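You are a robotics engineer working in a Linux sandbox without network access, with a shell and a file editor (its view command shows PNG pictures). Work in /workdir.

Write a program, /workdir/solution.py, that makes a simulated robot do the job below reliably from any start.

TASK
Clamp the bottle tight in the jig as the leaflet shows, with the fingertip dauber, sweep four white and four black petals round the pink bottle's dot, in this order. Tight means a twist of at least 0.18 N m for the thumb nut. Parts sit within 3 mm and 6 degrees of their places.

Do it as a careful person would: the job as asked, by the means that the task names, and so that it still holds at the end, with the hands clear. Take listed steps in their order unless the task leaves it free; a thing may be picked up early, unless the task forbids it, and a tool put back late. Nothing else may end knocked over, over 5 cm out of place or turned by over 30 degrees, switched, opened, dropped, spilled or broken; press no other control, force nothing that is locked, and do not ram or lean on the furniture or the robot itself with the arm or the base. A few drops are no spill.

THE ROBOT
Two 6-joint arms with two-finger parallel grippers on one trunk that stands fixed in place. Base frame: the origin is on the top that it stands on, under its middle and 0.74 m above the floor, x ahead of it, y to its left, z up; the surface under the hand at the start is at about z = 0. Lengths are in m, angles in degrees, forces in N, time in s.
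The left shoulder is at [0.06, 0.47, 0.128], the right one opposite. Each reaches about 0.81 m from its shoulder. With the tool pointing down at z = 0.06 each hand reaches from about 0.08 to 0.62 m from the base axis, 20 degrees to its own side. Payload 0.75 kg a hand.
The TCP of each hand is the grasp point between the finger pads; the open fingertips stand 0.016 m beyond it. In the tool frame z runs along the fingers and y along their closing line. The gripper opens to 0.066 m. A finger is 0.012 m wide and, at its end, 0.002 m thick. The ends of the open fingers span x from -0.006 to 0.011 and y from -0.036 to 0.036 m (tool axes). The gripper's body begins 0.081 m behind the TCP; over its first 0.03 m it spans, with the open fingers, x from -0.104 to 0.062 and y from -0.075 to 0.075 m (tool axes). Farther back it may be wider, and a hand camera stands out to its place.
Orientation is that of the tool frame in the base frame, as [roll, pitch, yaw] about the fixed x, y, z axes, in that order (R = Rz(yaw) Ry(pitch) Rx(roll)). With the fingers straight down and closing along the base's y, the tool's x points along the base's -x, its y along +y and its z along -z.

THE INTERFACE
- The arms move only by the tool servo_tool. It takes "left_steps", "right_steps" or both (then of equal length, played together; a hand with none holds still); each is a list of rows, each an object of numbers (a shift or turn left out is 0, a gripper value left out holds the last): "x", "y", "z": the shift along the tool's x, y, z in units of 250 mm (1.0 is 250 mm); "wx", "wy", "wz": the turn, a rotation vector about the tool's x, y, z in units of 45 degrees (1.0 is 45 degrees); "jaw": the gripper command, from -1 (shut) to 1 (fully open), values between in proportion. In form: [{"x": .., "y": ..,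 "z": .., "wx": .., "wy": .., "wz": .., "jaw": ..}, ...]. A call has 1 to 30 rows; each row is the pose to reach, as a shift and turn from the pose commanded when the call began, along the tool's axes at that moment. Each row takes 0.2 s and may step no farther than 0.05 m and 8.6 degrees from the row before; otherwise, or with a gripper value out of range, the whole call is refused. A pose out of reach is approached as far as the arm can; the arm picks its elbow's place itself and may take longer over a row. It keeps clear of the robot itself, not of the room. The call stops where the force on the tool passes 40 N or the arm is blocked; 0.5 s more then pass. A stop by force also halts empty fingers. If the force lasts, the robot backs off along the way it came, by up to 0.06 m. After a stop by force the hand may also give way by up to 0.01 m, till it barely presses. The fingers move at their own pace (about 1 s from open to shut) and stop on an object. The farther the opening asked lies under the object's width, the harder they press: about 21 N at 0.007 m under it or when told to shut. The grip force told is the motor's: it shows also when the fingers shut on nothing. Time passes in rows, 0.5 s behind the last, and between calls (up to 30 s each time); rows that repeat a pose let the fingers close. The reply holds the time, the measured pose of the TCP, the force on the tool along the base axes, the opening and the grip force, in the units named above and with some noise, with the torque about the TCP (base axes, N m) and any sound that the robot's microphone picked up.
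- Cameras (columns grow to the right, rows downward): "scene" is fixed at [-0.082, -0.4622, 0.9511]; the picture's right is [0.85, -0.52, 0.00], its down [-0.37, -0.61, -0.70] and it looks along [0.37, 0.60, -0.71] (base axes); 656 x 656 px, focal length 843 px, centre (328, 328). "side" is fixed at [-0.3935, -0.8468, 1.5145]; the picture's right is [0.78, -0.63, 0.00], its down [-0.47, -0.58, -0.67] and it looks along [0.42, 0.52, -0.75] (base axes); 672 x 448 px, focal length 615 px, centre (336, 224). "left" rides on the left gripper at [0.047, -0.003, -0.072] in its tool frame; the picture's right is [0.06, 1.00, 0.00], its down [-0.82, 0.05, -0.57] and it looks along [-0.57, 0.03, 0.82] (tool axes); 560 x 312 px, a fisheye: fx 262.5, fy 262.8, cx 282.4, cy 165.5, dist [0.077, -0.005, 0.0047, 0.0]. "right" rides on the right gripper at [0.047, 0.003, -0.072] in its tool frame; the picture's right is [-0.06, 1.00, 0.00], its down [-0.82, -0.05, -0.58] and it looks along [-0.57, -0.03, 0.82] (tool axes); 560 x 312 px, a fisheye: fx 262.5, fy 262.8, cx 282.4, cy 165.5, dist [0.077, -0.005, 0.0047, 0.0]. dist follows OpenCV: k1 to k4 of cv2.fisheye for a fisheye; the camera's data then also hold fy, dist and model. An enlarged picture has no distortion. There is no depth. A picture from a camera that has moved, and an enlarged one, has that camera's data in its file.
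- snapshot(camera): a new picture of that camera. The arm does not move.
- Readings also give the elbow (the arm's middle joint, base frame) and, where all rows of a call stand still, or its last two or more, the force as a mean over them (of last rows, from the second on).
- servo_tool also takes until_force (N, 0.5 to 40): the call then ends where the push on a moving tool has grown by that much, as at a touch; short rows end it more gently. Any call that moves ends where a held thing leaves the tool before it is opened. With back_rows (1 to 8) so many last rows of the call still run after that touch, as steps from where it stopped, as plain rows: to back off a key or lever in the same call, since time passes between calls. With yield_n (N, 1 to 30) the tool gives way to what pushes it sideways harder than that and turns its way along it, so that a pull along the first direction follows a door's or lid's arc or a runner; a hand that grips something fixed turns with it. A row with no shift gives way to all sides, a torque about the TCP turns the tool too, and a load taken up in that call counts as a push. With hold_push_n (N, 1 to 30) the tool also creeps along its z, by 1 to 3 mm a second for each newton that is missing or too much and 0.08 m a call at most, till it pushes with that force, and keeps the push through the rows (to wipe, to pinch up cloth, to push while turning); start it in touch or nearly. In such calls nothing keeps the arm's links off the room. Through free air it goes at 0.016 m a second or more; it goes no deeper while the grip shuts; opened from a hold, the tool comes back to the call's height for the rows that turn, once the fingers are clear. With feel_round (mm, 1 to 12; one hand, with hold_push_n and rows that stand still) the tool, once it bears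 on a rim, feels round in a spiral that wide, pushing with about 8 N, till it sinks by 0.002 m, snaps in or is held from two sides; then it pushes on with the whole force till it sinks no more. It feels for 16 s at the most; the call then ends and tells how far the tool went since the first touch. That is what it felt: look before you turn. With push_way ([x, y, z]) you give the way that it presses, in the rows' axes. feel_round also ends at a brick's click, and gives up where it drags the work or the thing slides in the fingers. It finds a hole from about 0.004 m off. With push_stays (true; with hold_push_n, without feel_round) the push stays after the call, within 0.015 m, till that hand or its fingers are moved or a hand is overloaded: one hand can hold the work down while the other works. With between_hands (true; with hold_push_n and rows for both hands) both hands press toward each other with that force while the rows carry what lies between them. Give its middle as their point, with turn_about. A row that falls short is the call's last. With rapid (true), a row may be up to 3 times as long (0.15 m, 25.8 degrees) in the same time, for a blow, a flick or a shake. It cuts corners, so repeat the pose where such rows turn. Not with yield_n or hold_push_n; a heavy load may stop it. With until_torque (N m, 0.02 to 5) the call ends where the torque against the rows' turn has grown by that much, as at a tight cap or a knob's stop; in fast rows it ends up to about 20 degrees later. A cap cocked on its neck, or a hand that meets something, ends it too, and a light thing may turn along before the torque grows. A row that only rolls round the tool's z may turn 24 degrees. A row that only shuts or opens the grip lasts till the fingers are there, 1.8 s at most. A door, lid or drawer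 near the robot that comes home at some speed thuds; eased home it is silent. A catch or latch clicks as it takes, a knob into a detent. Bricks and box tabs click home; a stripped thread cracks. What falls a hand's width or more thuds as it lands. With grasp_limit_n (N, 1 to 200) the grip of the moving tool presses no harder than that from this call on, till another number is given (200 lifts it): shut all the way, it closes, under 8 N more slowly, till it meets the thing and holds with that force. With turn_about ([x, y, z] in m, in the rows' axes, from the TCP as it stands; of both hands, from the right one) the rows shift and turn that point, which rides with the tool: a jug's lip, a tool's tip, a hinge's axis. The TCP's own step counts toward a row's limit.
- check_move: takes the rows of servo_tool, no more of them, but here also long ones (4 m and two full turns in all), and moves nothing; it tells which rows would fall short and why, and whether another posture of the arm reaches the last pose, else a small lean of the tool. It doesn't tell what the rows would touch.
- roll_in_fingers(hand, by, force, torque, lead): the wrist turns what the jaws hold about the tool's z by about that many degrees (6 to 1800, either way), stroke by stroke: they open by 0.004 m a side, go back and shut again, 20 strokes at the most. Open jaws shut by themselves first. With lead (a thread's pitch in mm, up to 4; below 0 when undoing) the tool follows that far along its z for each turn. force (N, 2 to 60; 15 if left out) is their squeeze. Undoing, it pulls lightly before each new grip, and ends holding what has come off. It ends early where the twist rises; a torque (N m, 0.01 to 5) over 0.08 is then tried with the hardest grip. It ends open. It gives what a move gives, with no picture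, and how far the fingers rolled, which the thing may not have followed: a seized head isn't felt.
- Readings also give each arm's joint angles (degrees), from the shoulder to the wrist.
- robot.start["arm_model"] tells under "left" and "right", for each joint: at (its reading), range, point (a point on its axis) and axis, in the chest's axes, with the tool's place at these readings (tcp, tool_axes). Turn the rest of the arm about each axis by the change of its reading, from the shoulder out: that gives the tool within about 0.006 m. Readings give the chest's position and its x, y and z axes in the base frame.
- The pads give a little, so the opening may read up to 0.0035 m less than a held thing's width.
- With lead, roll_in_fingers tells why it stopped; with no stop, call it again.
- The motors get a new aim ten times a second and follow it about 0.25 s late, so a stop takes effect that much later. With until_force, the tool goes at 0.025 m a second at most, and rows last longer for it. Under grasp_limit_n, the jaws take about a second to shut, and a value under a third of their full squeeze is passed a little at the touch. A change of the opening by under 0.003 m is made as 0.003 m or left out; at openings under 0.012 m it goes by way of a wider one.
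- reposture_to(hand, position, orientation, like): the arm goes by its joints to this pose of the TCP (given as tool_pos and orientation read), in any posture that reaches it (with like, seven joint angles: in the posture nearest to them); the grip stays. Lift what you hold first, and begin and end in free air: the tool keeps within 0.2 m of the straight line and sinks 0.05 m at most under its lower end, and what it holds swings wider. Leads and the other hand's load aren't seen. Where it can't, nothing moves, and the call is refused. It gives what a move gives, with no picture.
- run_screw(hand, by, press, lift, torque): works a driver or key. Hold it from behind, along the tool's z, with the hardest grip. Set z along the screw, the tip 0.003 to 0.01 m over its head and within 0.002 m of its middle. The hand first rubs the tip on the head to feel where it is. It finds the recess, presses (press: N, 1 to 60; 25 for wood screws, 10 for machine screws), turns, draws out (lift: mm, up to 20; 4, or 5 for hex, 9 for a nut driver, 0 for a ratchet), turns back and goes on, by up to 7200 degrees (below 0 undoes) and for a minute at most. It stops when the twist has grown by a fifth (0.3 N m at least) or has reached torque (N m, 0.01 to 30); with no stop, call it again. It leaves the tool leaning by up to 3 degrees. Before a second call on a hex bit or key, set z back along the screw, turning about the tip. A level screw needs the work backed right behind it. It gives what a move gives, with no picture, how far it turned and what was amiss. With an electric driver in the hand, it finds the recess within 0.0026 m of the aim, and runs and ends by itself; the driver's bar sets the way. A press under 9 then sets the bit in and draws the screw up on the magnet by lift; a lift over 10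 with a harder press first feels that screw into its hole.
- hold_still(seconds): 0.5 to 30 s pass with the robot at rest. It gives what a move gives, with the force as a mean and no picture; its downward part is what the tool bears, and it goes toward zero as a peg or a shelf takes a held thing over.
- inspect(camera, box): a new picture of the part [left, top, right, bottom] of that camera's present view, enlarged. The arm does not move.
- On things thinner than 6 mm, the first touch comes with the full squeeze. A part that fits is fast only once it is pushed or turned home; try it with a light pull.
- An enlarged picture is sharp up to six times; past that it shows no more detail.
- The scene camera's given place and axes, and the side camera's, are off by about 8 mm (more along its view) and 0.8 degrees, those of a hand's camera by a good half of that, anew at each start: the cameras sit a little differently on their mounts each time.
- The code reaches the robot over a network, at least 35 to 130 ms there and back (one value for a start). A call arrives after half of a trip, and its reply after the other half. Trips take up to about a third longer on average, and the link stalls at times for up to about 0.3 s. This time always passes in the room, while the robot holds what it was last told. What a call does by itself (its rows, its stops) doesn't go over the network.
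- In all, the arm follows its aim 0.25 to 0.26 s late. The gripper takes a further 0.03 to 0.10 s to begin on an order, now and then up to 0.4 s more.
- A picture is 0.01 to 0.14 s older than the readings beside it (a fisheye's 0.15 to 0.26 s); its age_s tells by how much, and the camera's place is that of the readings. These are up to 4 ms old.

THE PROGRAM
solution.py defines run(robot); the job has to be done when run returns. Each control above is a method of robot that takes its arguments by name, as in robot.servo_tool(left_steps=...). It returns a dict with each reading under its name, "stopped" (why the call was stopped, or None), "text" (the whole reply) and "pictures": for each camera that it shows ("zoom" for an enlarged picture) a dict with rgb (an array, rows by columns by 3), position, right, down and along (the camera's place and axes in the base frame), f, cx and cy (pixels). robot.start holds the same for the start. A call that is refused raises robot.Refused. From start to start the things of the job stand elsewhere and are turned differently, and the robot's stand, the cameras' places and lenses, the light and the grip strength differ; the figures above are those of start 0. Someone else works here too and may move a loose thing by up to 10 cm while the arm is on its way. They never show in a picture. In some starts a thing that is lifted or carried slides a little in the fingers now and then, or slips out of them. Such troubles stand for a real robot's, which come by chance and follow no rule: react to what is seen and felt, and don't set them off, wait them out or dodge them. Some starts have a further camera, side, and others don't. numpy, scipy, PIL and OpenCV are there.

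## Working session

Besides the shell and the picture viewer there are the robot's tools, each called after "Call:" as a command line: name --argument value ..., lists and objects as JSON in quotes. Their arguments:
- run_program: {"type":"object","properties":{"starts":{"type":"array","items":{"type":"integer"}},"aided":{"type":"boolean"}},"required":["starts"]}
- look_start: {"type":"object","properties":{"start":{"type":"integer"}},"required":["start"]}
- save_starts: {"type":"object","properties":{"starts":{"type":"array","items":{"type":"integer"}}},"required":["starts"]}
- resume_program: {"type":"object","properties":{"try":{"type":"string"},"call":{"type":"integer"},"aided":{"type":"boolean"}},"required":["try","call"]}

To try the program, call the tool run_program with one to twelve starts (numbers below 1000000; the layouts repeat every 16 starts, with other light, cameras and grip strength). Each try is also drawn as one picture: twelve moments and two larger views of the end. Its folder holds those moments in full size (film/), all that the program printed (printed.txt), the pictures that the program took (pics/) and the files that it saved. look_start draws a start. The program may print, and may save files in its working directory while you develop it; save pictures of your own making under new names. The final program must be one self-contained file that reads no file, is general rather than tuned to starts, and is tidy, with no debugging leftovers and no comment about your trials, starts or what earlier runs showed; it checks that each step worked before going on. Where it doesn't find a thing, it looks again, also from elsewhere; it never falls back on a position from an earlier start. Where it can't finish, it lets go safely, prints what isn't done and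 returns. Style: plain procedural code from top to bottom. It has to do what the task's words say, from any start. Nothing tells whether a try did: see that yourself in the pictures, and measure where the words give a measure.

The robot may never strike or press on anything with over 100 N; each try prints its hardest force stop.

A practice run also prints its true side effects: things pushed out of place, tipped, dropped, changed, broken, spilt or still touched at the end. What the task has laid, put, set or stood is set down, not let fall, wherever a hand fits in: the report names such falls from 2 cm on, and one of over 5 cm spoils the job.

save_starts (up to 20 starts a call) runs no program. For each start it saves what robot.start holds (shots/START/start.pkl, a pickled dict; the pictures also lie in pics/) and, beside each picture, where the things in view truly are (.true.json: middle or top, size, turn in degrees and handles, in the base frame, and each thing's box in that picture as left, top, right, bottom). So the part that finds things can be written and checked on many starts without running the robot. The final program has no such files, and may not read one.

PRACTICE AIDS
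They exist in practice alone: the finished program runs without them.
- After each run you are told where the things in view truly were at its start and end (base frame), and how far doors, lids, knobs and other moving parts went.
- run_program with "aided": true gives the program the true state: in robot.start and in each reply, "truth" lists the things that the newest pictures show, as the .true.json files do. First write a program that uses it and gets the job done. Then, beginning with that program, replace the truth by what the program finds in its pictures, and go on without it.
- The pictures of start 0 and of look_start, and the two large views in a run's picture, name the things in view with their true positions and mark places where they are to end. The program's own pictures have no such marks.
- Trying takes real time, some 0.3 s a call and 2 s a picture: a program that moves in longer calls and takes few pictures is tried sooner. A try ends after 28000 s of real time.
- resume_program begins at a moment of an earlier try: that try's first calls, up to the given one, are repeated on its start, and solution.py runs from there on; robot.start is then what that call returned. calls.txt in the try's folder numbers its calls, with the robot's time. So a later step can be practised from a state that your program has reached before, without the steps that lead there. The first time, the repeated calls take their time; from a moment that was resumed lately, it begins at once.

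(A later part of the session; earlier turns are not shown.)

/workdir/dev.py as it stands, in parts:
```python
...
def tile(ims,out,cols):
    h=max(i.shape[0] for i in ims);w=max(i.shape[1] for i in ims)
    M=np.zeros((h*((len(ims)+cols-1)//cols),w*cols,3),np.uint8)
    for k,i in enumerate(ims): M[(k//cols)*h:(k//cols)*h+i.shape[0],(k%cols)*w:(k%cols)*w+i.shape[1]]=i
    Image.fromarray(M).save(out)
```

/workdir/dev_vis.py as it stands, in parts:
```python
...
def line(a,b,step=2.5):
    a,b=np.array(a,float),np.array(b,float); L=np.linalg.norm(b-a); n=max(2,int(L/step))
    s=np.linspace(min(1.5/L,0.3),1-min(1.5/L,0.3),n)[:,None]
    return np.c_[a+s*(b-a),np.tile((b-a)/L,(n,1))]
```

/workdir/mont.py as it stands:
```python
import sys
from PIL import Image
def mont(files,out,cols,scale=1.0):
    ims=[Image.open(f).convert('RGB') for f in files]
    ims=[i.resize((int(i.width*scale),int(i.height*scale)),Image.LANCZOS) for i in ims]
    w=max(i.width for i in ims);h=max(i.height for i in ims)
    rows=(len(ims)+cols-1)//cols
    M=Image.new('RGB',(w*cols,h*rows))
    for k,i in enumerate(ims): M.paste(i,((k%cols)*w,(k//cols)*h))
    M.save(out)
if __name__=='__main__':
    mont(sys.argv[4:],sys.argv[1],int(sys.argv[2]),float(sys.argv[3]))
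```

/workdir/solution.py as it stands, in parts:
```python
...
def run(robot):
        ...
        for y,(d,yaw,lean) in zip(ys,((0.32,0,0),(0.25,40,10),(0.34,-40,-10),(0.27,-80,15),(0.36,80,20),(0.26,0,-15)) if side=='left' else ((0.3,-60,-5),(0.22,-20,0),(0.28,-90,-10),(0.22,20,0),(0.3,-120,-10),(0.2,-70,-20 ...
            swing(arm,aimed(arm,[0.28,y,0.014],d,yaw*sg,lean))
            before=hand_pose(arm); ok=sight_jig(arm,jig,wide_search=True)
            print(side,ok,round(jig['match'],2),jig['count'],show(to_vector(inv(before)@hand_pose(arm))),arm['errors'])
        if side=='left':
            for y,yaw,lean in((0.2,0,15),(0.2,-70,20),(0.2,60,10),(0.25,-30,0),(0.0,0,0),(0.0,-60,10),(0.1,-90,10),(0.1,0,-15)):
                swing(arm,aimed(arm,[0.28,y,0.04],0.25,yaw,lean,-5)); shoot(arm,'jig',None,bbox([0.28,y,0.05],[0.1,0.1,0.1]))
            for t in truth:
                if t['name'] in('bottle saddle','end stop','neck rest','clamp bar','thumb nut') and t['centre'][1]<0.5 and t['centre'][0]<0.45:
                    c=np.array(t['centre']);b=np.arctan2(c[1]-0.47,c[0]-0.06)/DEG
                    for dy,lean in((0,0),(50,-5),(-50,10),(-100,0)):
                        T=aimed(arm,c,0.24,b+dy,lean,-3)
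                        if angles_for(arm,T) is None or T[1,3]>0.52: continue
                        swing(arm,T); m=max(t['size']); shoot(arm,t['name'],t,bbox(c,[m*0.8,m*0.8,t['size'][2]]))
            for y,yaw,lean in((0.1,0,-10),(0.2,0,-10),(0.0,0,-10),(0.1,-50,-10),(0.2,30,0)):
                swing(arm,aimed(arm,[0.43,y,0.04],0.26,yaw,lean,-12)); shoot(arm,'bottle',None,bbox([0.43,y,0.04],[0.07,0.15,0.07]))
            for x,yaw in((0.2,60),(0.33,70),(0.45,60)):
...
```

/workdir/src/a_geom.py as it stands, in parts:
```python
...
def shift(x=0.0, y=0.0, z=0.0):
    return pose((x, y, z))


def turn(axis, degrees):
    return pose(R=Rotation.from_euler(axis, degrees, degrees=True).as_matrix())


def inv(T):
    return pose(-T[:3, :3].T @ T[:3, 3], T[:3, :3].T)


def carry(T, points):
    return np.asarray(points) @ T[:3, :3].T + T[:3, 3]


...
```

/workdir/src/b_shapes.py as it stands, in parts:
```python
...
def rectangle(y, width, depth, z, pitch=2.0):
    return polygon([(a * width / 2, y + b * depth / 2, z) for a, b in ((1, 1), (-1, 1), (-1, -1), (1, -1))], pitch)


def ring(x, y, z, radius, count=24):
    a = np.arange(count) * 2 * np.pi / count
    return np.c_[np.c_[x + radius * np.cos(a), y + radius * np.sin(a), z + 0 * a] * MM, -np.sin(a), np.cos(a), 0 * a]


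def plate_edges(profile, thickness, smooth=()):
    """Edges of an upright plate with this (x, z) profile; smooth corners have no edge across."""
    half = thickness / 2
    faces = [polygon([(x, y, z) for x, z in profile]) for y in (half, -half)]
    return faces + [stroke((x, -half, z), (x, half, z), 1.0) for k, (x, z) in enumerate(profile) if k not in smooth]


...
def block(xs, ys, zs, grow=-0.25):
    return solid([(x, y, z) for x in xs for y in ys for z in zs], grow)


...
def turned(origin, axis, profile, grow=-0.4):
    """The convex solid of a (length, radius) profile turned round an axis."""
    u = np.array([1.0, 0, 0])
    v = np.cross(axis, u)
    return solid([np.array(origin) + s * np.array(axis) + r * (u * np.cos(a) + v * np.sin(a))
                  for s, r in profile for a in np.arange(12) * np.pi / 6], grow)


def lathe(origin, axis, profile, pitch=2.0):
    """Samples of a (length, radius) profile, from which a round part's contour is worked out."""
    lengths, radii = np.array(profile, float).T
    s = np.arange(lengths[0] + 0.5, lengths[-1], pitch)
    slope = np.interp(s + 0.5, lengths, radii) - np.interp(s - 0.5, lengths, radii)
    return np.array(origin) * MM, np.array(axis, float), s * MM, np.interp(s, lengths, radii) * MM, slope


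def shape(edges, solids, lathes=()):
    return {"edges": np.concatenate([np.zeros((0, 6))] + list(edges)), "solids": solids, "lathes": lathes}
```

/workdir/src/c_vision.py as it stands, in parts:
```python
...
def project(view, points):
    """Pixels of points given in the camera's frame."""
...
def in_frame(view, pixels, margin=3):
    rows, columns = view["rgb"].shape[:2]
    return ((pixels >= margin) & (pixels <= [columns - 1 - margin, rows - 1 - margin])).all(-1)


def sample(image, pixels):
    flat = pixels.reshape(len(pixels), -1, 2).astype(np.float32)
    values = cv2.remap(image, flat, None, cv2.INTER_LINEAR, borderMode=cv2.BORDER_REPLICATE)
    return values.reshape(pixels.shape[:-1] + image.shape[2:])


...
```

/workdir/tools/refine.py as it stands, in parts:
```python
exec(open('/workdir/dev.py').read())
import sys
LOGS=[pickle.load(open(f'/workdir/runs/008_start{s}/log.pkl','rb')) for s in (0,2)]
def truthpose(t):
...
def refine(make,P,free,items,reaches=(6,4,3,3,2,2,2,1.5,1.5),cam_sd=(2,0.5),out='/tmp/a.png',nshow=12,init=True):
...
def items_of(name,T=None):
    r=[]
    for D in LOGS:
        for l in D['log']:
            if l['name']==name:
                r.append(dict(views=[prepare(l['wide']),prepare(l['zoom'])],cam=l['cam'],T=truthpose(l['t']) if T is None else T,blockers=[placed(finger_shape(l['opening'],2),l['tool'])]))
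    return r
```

View /tmp/a.png

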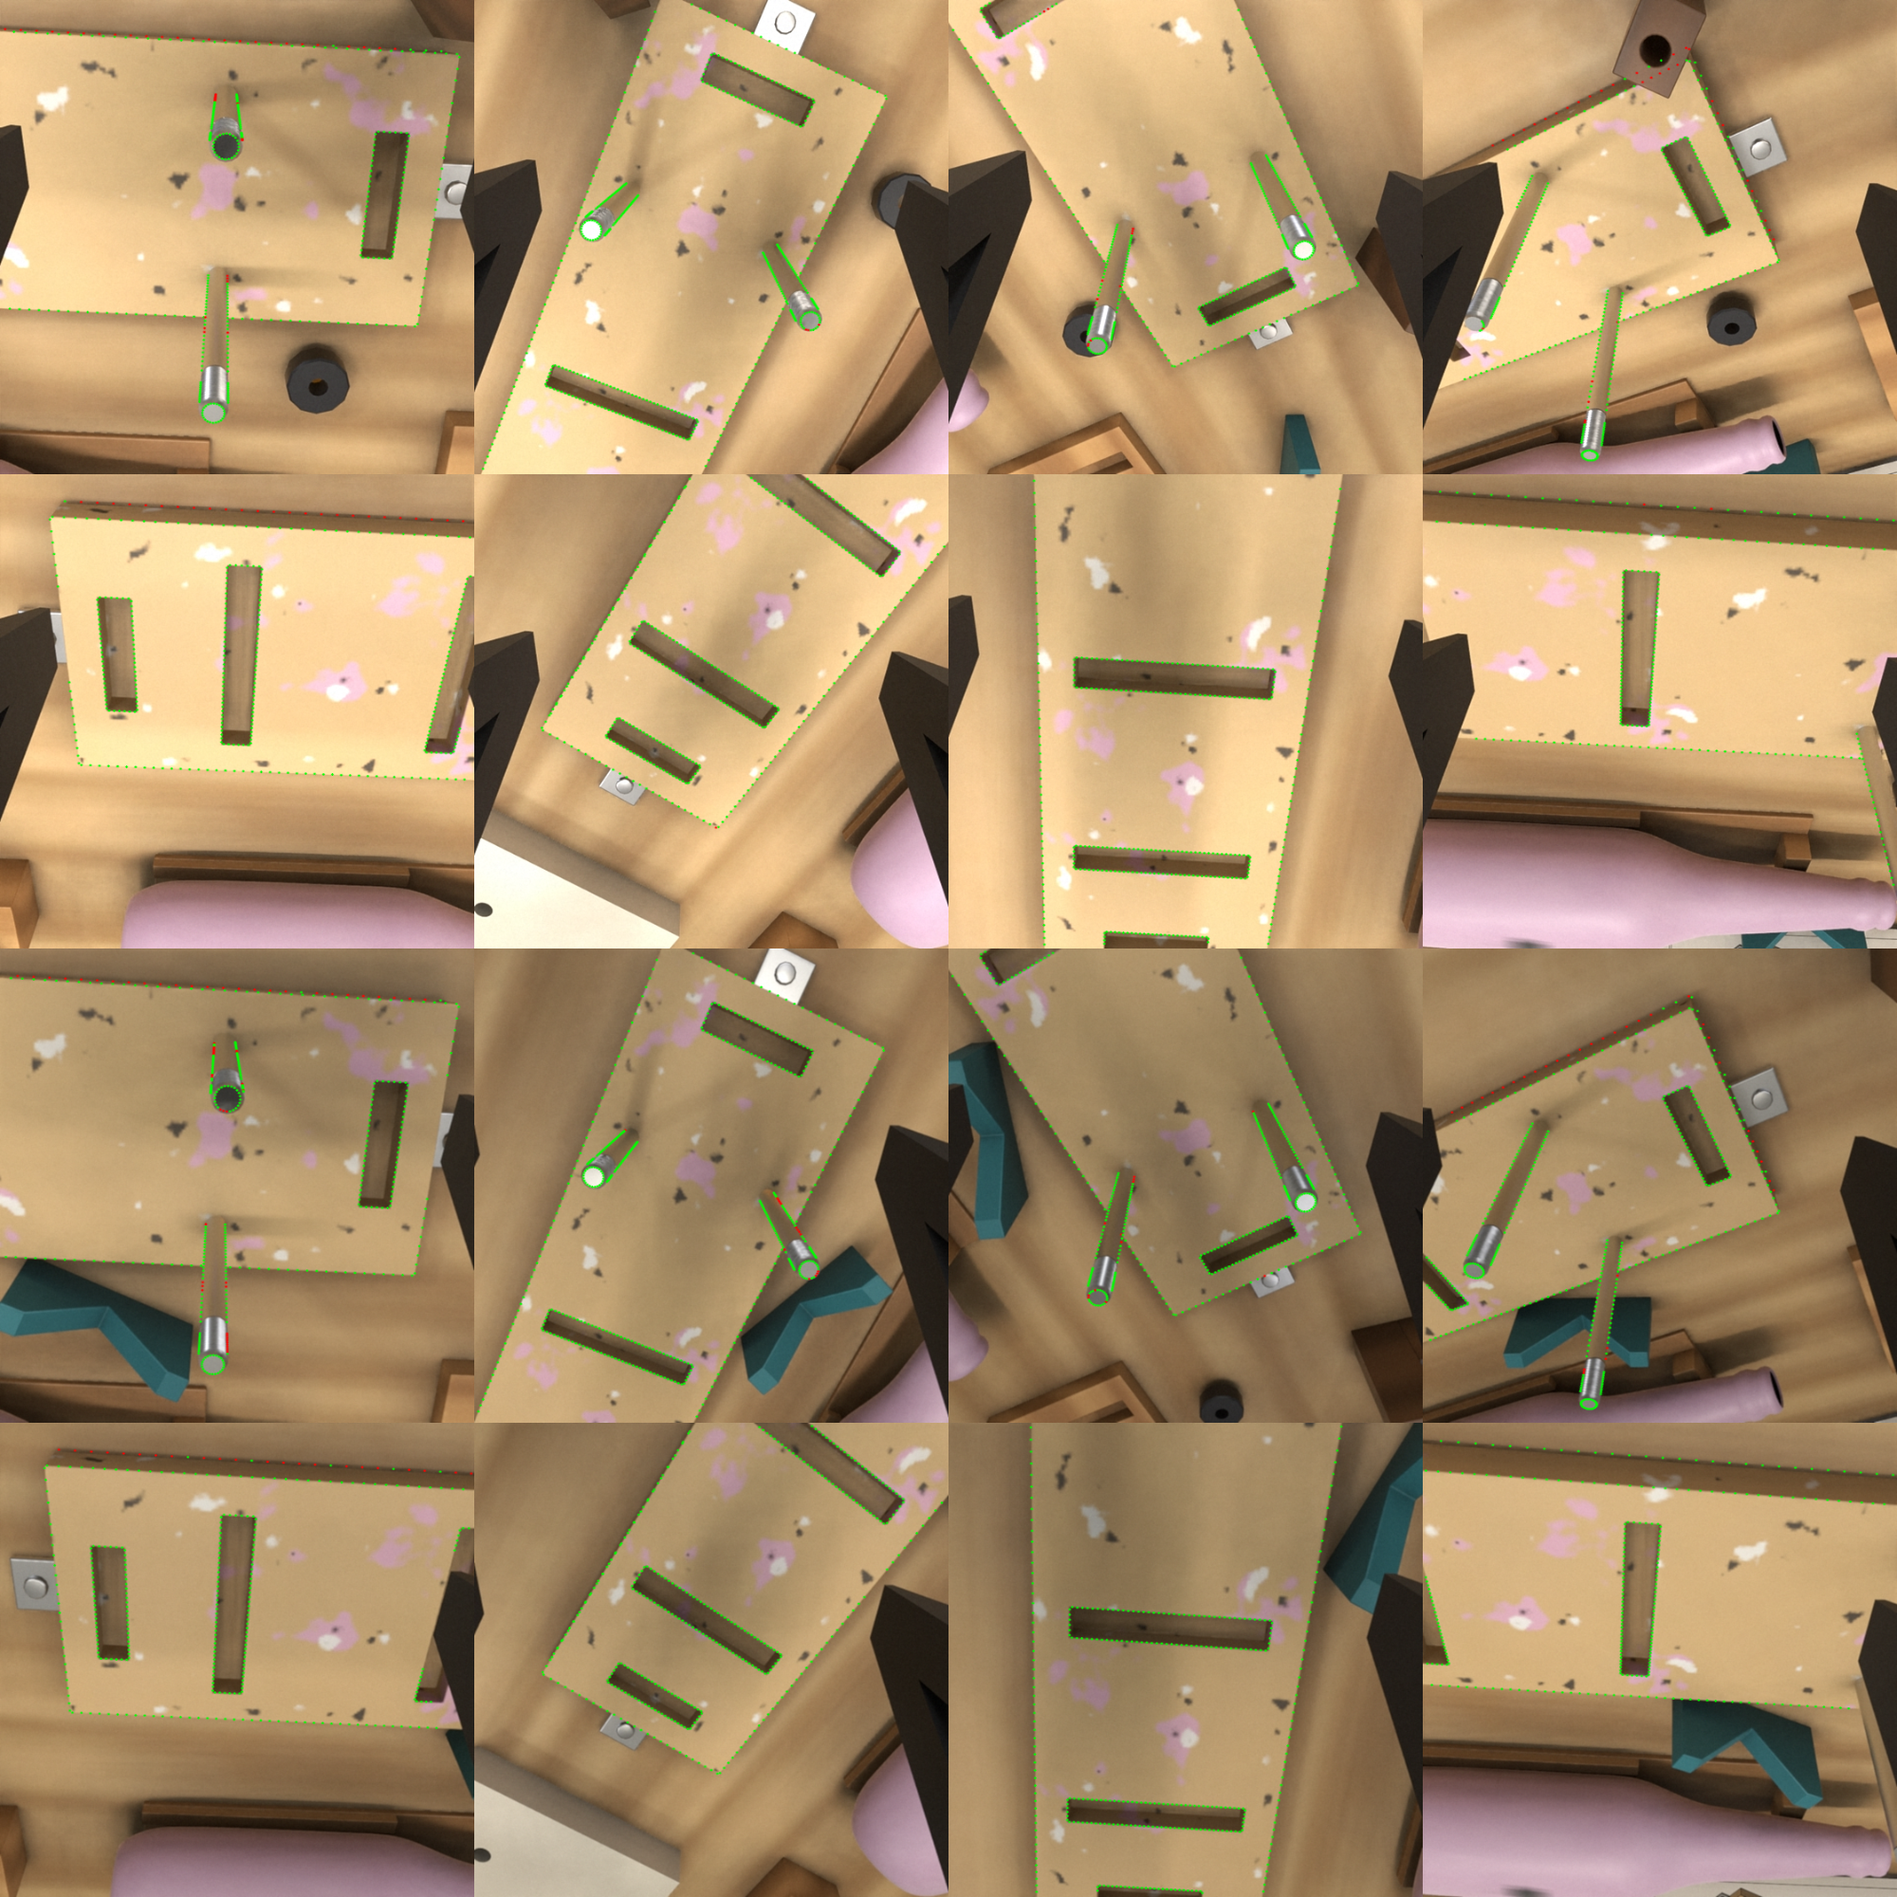

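```bash
cd /workdir; cat > /tmp/r3.py <<'E'
exec(open('/workdir/tools/refine.py').read())
for D in LOGS:
    for l in D['log']:
        l['cam']=shift(0,-0.001,0.004)@l['cam'];l['tool']=shift(0,-0.001,0.004)@l['tool']
    for t in D['truth']:
        if t['name'] in('pink bottle','fingertip dauber','resin palette'): print(t)
S=[-145,-142,-137,-130,-120,-100,-50,-20,-5,5,15,25,35,45,55,70,90,110,125]
R=[25,29,32.5,34.5,35.5,35.5,35.5,35.5,35.5,35,32,28,24,21,19,17.5,16,14.5,13]
def bottle(p):
    prof=[(s,p[f'r{s}']) for s in S]
    return shape([],[],[lathe((0,0,0),(0,1,0),prof,1.5)])
its=items_of('bottle',shift(0.43,0.1,0.04))
p=refine(bottle,{f'r{s}':r for s,r in zip(S,R)},[f'r{s}' for s in S],its,init=False,cam_sd=(1.0,0.2),out='/tmp/a.png',nshow=8,reaches=(10,8,6,4,3,3,2,2,2,1.5))
def nut(p):
    return shape([ring(0,0,17,p['rt']),ring(0,0,17,p['rh'],12),ring(0,0,p['zb'],p['r'])],[turned((0,0,0),(0,0,1),[(p['zb'],p['r']),(16,p['r']),(17,p['rt'])])],[lathe((0,0,0),(0,0,1),[(p['zb'],p['r']),(16,p['r'])],1)])
refine(nut,dict(rt=13.2,rh=4.2,r=13.8,zb=4.1),['rt','rh','r','zb'],items_of('thumb nut'),out='/tmp/b.png',nshow=4,cam_sd=(1.5,0.3))
def stand(p):
    w,h=p['w'],p['h']
    return shape(plate_edges([(-w,0),(w,0),(w,h),(-w,h)],2*w)+[ring(0,0,h,p['r'])],[block((-w,w),(-w,w),(0,h)),turned((0,0,0),(0,0,1),[(4,9),(96,11)])])
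refine(stand,dict(w=22.2,h=36.2,r=10),['w','h','r'],items_of('dauber',shift(0.432,-0.125,0)),out='/tmp/c.png',nshow=4,cam_sd=(1.5,0.3),reaches=(10,8,6,4,3,3,2,2,2,1.5))
E
python3 /tmp/r3.py; python3 mont.py /tmp/m.png 1 1 /tmp/a.png; python3 mont.py /tmp/n.png 1 1 /tmp/b.png /tmp/c.png
```

```text
{'name': 'pink bottle', 'centre': [0.43, 0.1, 0.04], 'size': [0.071, 0.071, 0.29], 'yaw': 0.0, 'tilt': 90, 'foot_top_z': [0.003, 0.077]}
{'name': 'fingertip dauber', 'centre': [0.432, -0.125, 0.05], 'size': [0.016, 0.016, 0.092], 'yaw': -90.0, 'tilt': 2, 'foot_top_z': [0.004, 0.096]}
{'name': 'resin palette', 'centre': [0.445, -0.273, 0.008], 'size': [0.117, 0.086, 0.016], 'yaw': 82.0, 'tilt': 0, 'foot_top_z': [0.0, 0.016]}
{'name': 'pink bottle', 'centre': [0.43, 0.1, 0.04], 'size': [0.071, 0.071, 0.29], 'yaw': 0.0, 'tilt': 90, 'foot_top_z': [0.003, 0.077]}
{'name': 'fingertip dauber', 'centre': [0.432, -0.125, 0.05], 'size': [0.016, 0.016, 0.092], 'yaw': -90.0, 'tilt': 2, 'foot_top_z': [0.004, 0.096]}
{'name': 'resin palette', 'centre': [0.442, -0.254, 0.008], 'size': [0.117, 0.086, 0.016], 'yaw': 99.0, 'tilt': 0, 'foot_top_z': [0.0, 0.016]}
{'r-145': 18.8, 'r-142': 27.15, 'r-137': 31.44, 'r-130': 33.61, 'r-120': 35.14, 'r-100': 35.74, 'r-50': 35.9, 'r-20': 35.89, 'r-5': 35.29, 'r5': 33.03, 'r15': 29.33, 'r25': 25.62, 'r35': 22.73, 'r45': 21.21, 'r55': 20.36, 'r70': 19.04, 'r90': 17.13, 'r110': 14.94, 'r125': 13.66} med px 0.29
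 sd [6.18 1.33 0.5  0.34 0.22 0.13 0.1  0.11 0.14 0.19 0.21 0.2  0.16 0.14 0.12 0.11 0.11 0.13 0.25]
[[ 5.23 -0.85  2.89  0.14 -0.59 -0.38]
 [ 3.74  0.25  2.56  0.21 -0.51 -0.29]
 [-2.07 -0.46 -1.    0.02  0.25 -0.12]
 [ 5.53  1.02  2.12  0.19 -0.6  -0.06]
 [ 4.86 -0.13  1.92  0.08 -0.54 -0.23]
 [ 5.38 -0.58  2.52  0.15 -0.58 -0.32]
 [ 3.62  0.49  2.43  0.21 -0.49 -0.26]
 [-2.2  -0.63 -1.04 -0.01  0.26 -0.1 ]
 [ 5.21  0.59  1.49  0.2  -0.57 -0.17]
 [ 5.13  0.43  2.22  0.01 -0.55  0.1 ]]
{'rt': 13.17, 'rh': 4.19, 'r': 13.59, 'zb': 5.71} med px 0.65
 sd [0.07 0.06 0.05 0.27]
[[ 2.71 -3.42  1.5  -0.34 -0.24  0.06]
 [ 1.45 -4.4   2.21 -0.38 -0.24 -0.22]
 [ 3.04 -3.74  1.2  -0.37 -0.27  0.15]
 [ 3.09 -4.6   0.26 -0.38 -0.26  0.27]
 [-2.62  1.06  0.38  0.07  0.22 -0.05]
 [-3.42  2.25  0.79  0.15  0.3  -0.23]
 [-2.3   1.11  0.75  0.11  0.22  0.04]
 [-2.9   0.58  0.71  0.06  0.24  0.15]]
{'w': 22.5, 'h': 34.21, 'r': 9.14} med px 0.37
 sd [0.05 0.15 0.11]
[[ 2.18 -5.09 -0.05 -0.48 -0.17 -0.2 ]
 [ 0.78 -3.83 -0.41 -0.29 -0.   -0.15]
 [ 1.62 -4.25  0.64 -0.38 -0.05 -0.13]
 [ 0.85 -3.32 -1.79 -0.33 -0.04 -0.08]
 [ 2.28 -5.1   0.96 -0.46 -0.25 -0.21]
 [ 2.04 -3.79  1.48 -0.23 -0.23 -0.29]
 [ 1.81 -4.71  1.84 -0.42 -0.12 -0.18]
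 [ 1.5  -2.37 -0.13 -0.21 -0.3  -0.17]]
```

View /tmp/m.png

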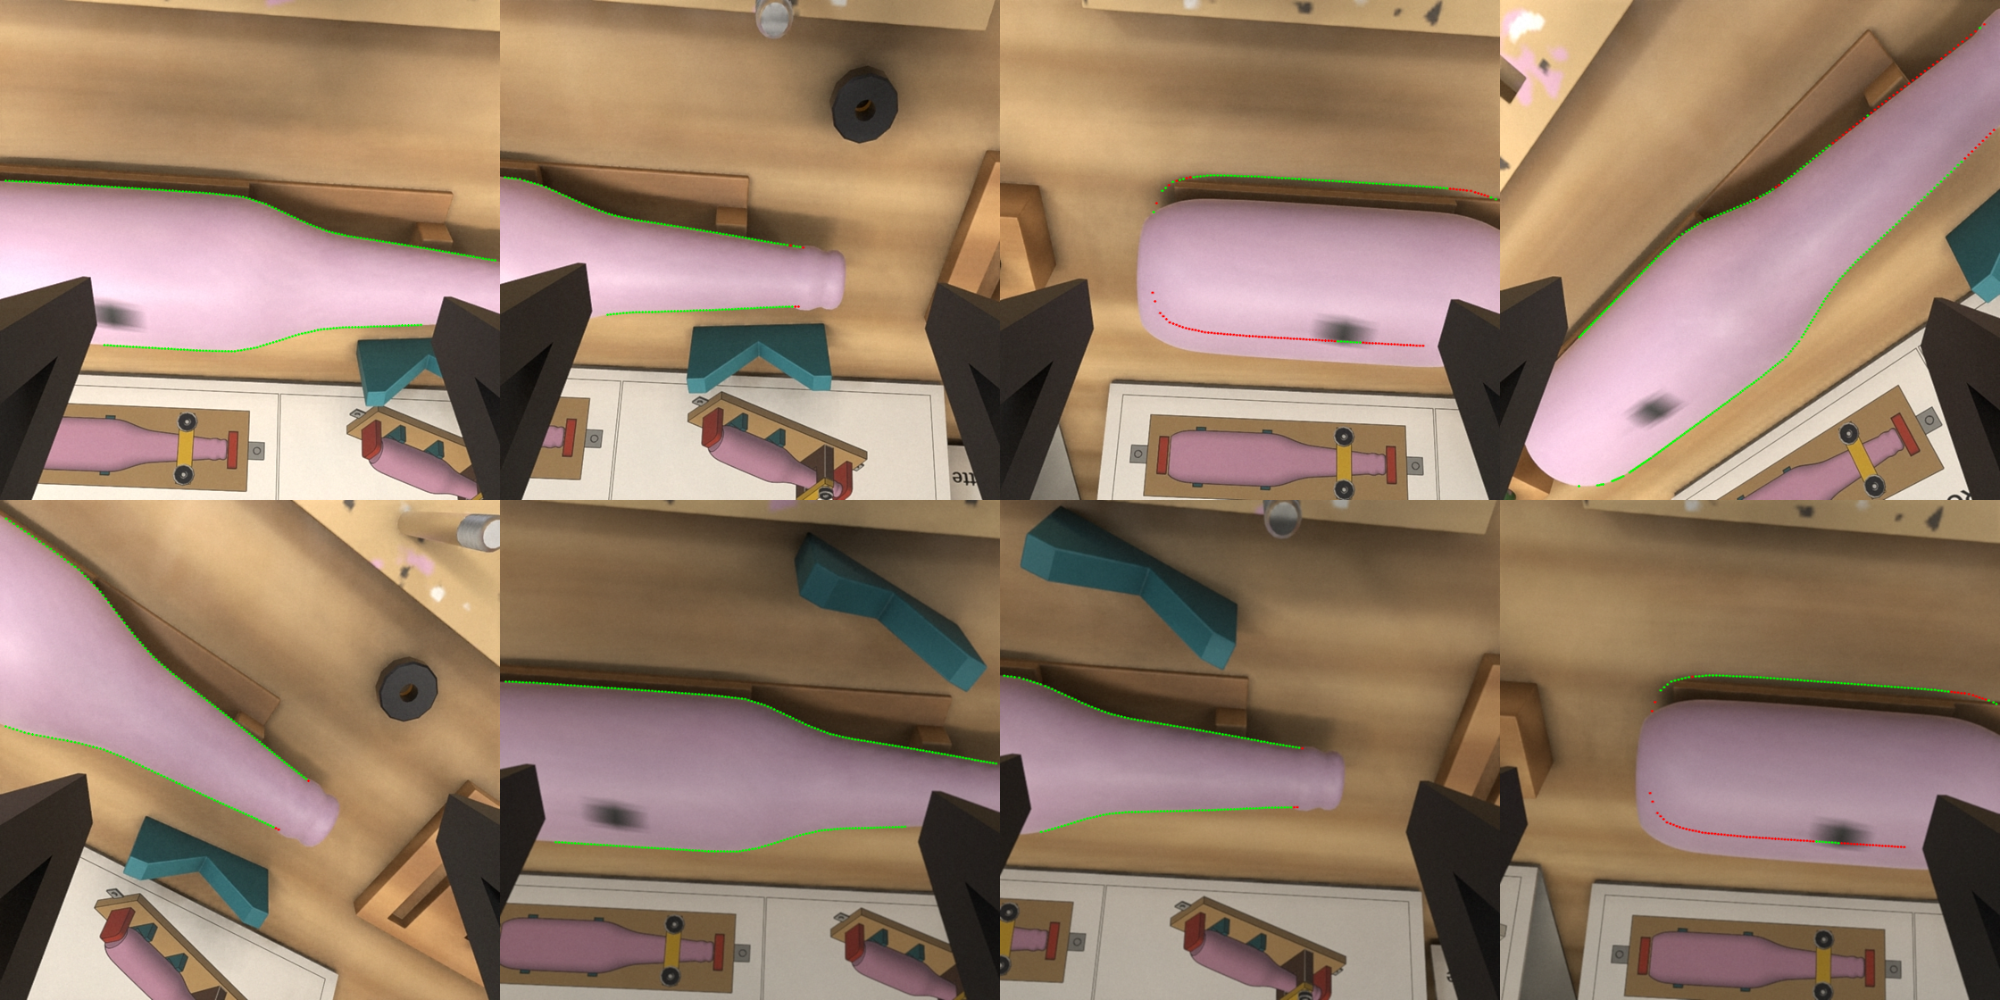

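View /tmp/n.png

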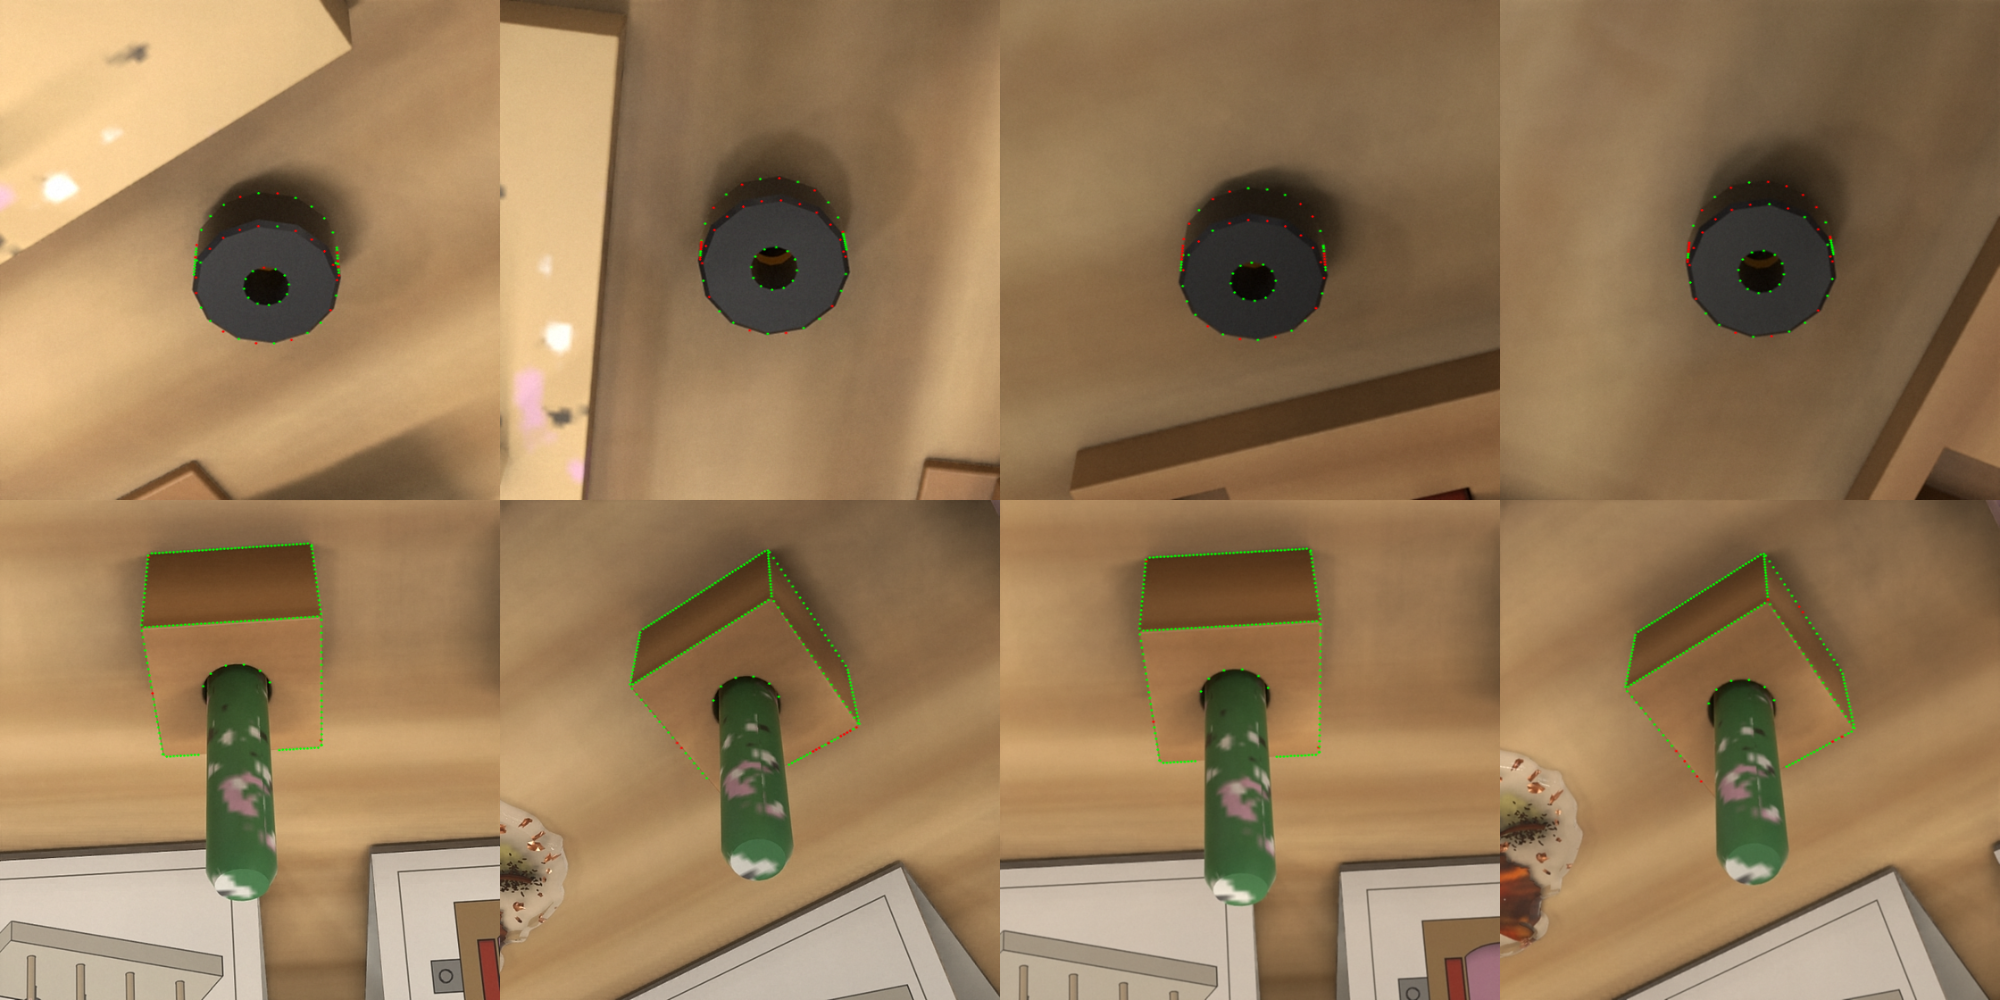

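```bash
cd /workdir; cat > /tmp/o1.py <<'E'
exec(open('/workdir/dev.py').read())
import json
LOGS=[pickle.load(open(f'/workdir/runs/008_start{s}/log.pkl','rb')) for s in (0,2)]
def ortho(v,cam,z=0,res=0.001,x0=0,x1=0.7,y0=-0.1,y1=0.75):
    X,Y=np.meshgrid(np.arange(x1,x0,-res),np.arange(y1,y0,-res),indexing='ij')
    P=carry(inv(cam),np.stack([X,Y,X*0+z],-1));px=project(v,P)
    im=sample(v['rgb'],px);im[~(in_frame(v,px,0)&(P[...,2]>0.02))]=0
    for x in np.arange(0,0.71,0.05): cv2.line(im,(0,int((x1-x)/res)),(15,int((x1-x)/res)),(255,0,0)); cv2.putText(im,'%.2f'%x,(15,int((x1-x)/res)),0,0.35,(255,0,0))
    for y in np.arange(-0.1,0.76,0.05): cv2.line(im,(int((y1-y)/res),0),(int((y1-y)/res),700),(255,0,0) if abs(y-0.65)<.001 else (0,0,255),1) if y>0.59 else None; cv2.putText(im,'%.2f'%y,(int((y1-y)/res),20),0,0.35,(255,0,0))
    cv2.line(im,(0,int((x1-0.525)/res)),(850,int((x1-0.525)/res)),(0,0,255))
    return im
L=LOGS[0]['log']
ims=[ortho(L[i]['wide'],shift(0,0.003,0.004)@L[i]['cam']) for i in (30,33,35,36)]
tile(ims,'/tmp/a.png',2)
ims=[]
col={'bottle saddle':(0,150,160),'end stop':(220,40,30),'neck rest':(120,70,30),'clamp bar':(230,200,0),'thumb nut':(0,0,0),'pink bottle':(240,150,220)}
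for s in range(16):
    im=np.full((450,500,3),235,np.uint8)
    P=lambda x,y:(int((0.68-y)*650),int((0.62-x)*650))
    cv2.circle(im,P(0.06,0.47),int(0.09*650),(80,80,80),-1)
    cv2.rectangle(im,P(0.335,0.285),P(0.225,-0.065),(200,170,110),-1);cv2.rectangle(im,P(0.48,0.51),P(0.38,0.31),(200,150,90),-1)
    cv2.line(im,P(0,0.63),P(0.62,0.63),(0,0,255));cv2.line(im,P(0.526,-0.1),P(0.526,0.33),(0,0,255))
    seen={}
    for c in('scene','side','left','right'):
        try: T=json.load(open(f'shots/{s}/pics/000_{c}.true.json'))['things']
        except: continue
        for t in T: seen[(t['name'],tuple(t['centre']))]=t
    n=0
    for t in seen.values():
        if t['name'] in col:
            n+=1
            sz=t['size'] if t['name']!='pink bottle' else [0.071,0.29]
            T=shift(*t['centre'])@turn('z',t['yaw'])
            cv2.fillPoly(im,[np.array([P(*carry(T,[a*sz[0]/2,b*sz[1]/2,0])[:2]) for a,b in((1,1),(-1,1),(-1,-1),(1,-1))])],col[t['name']])
    cv2.putText(im,f'{s} n={n}',(380,430),0,0.7,(0,0,0))
    ims.append(im)
tile(ims,'/tmp/b.png',4)
E
python3 /tmp/o1.py
```

```text
(no output)
```

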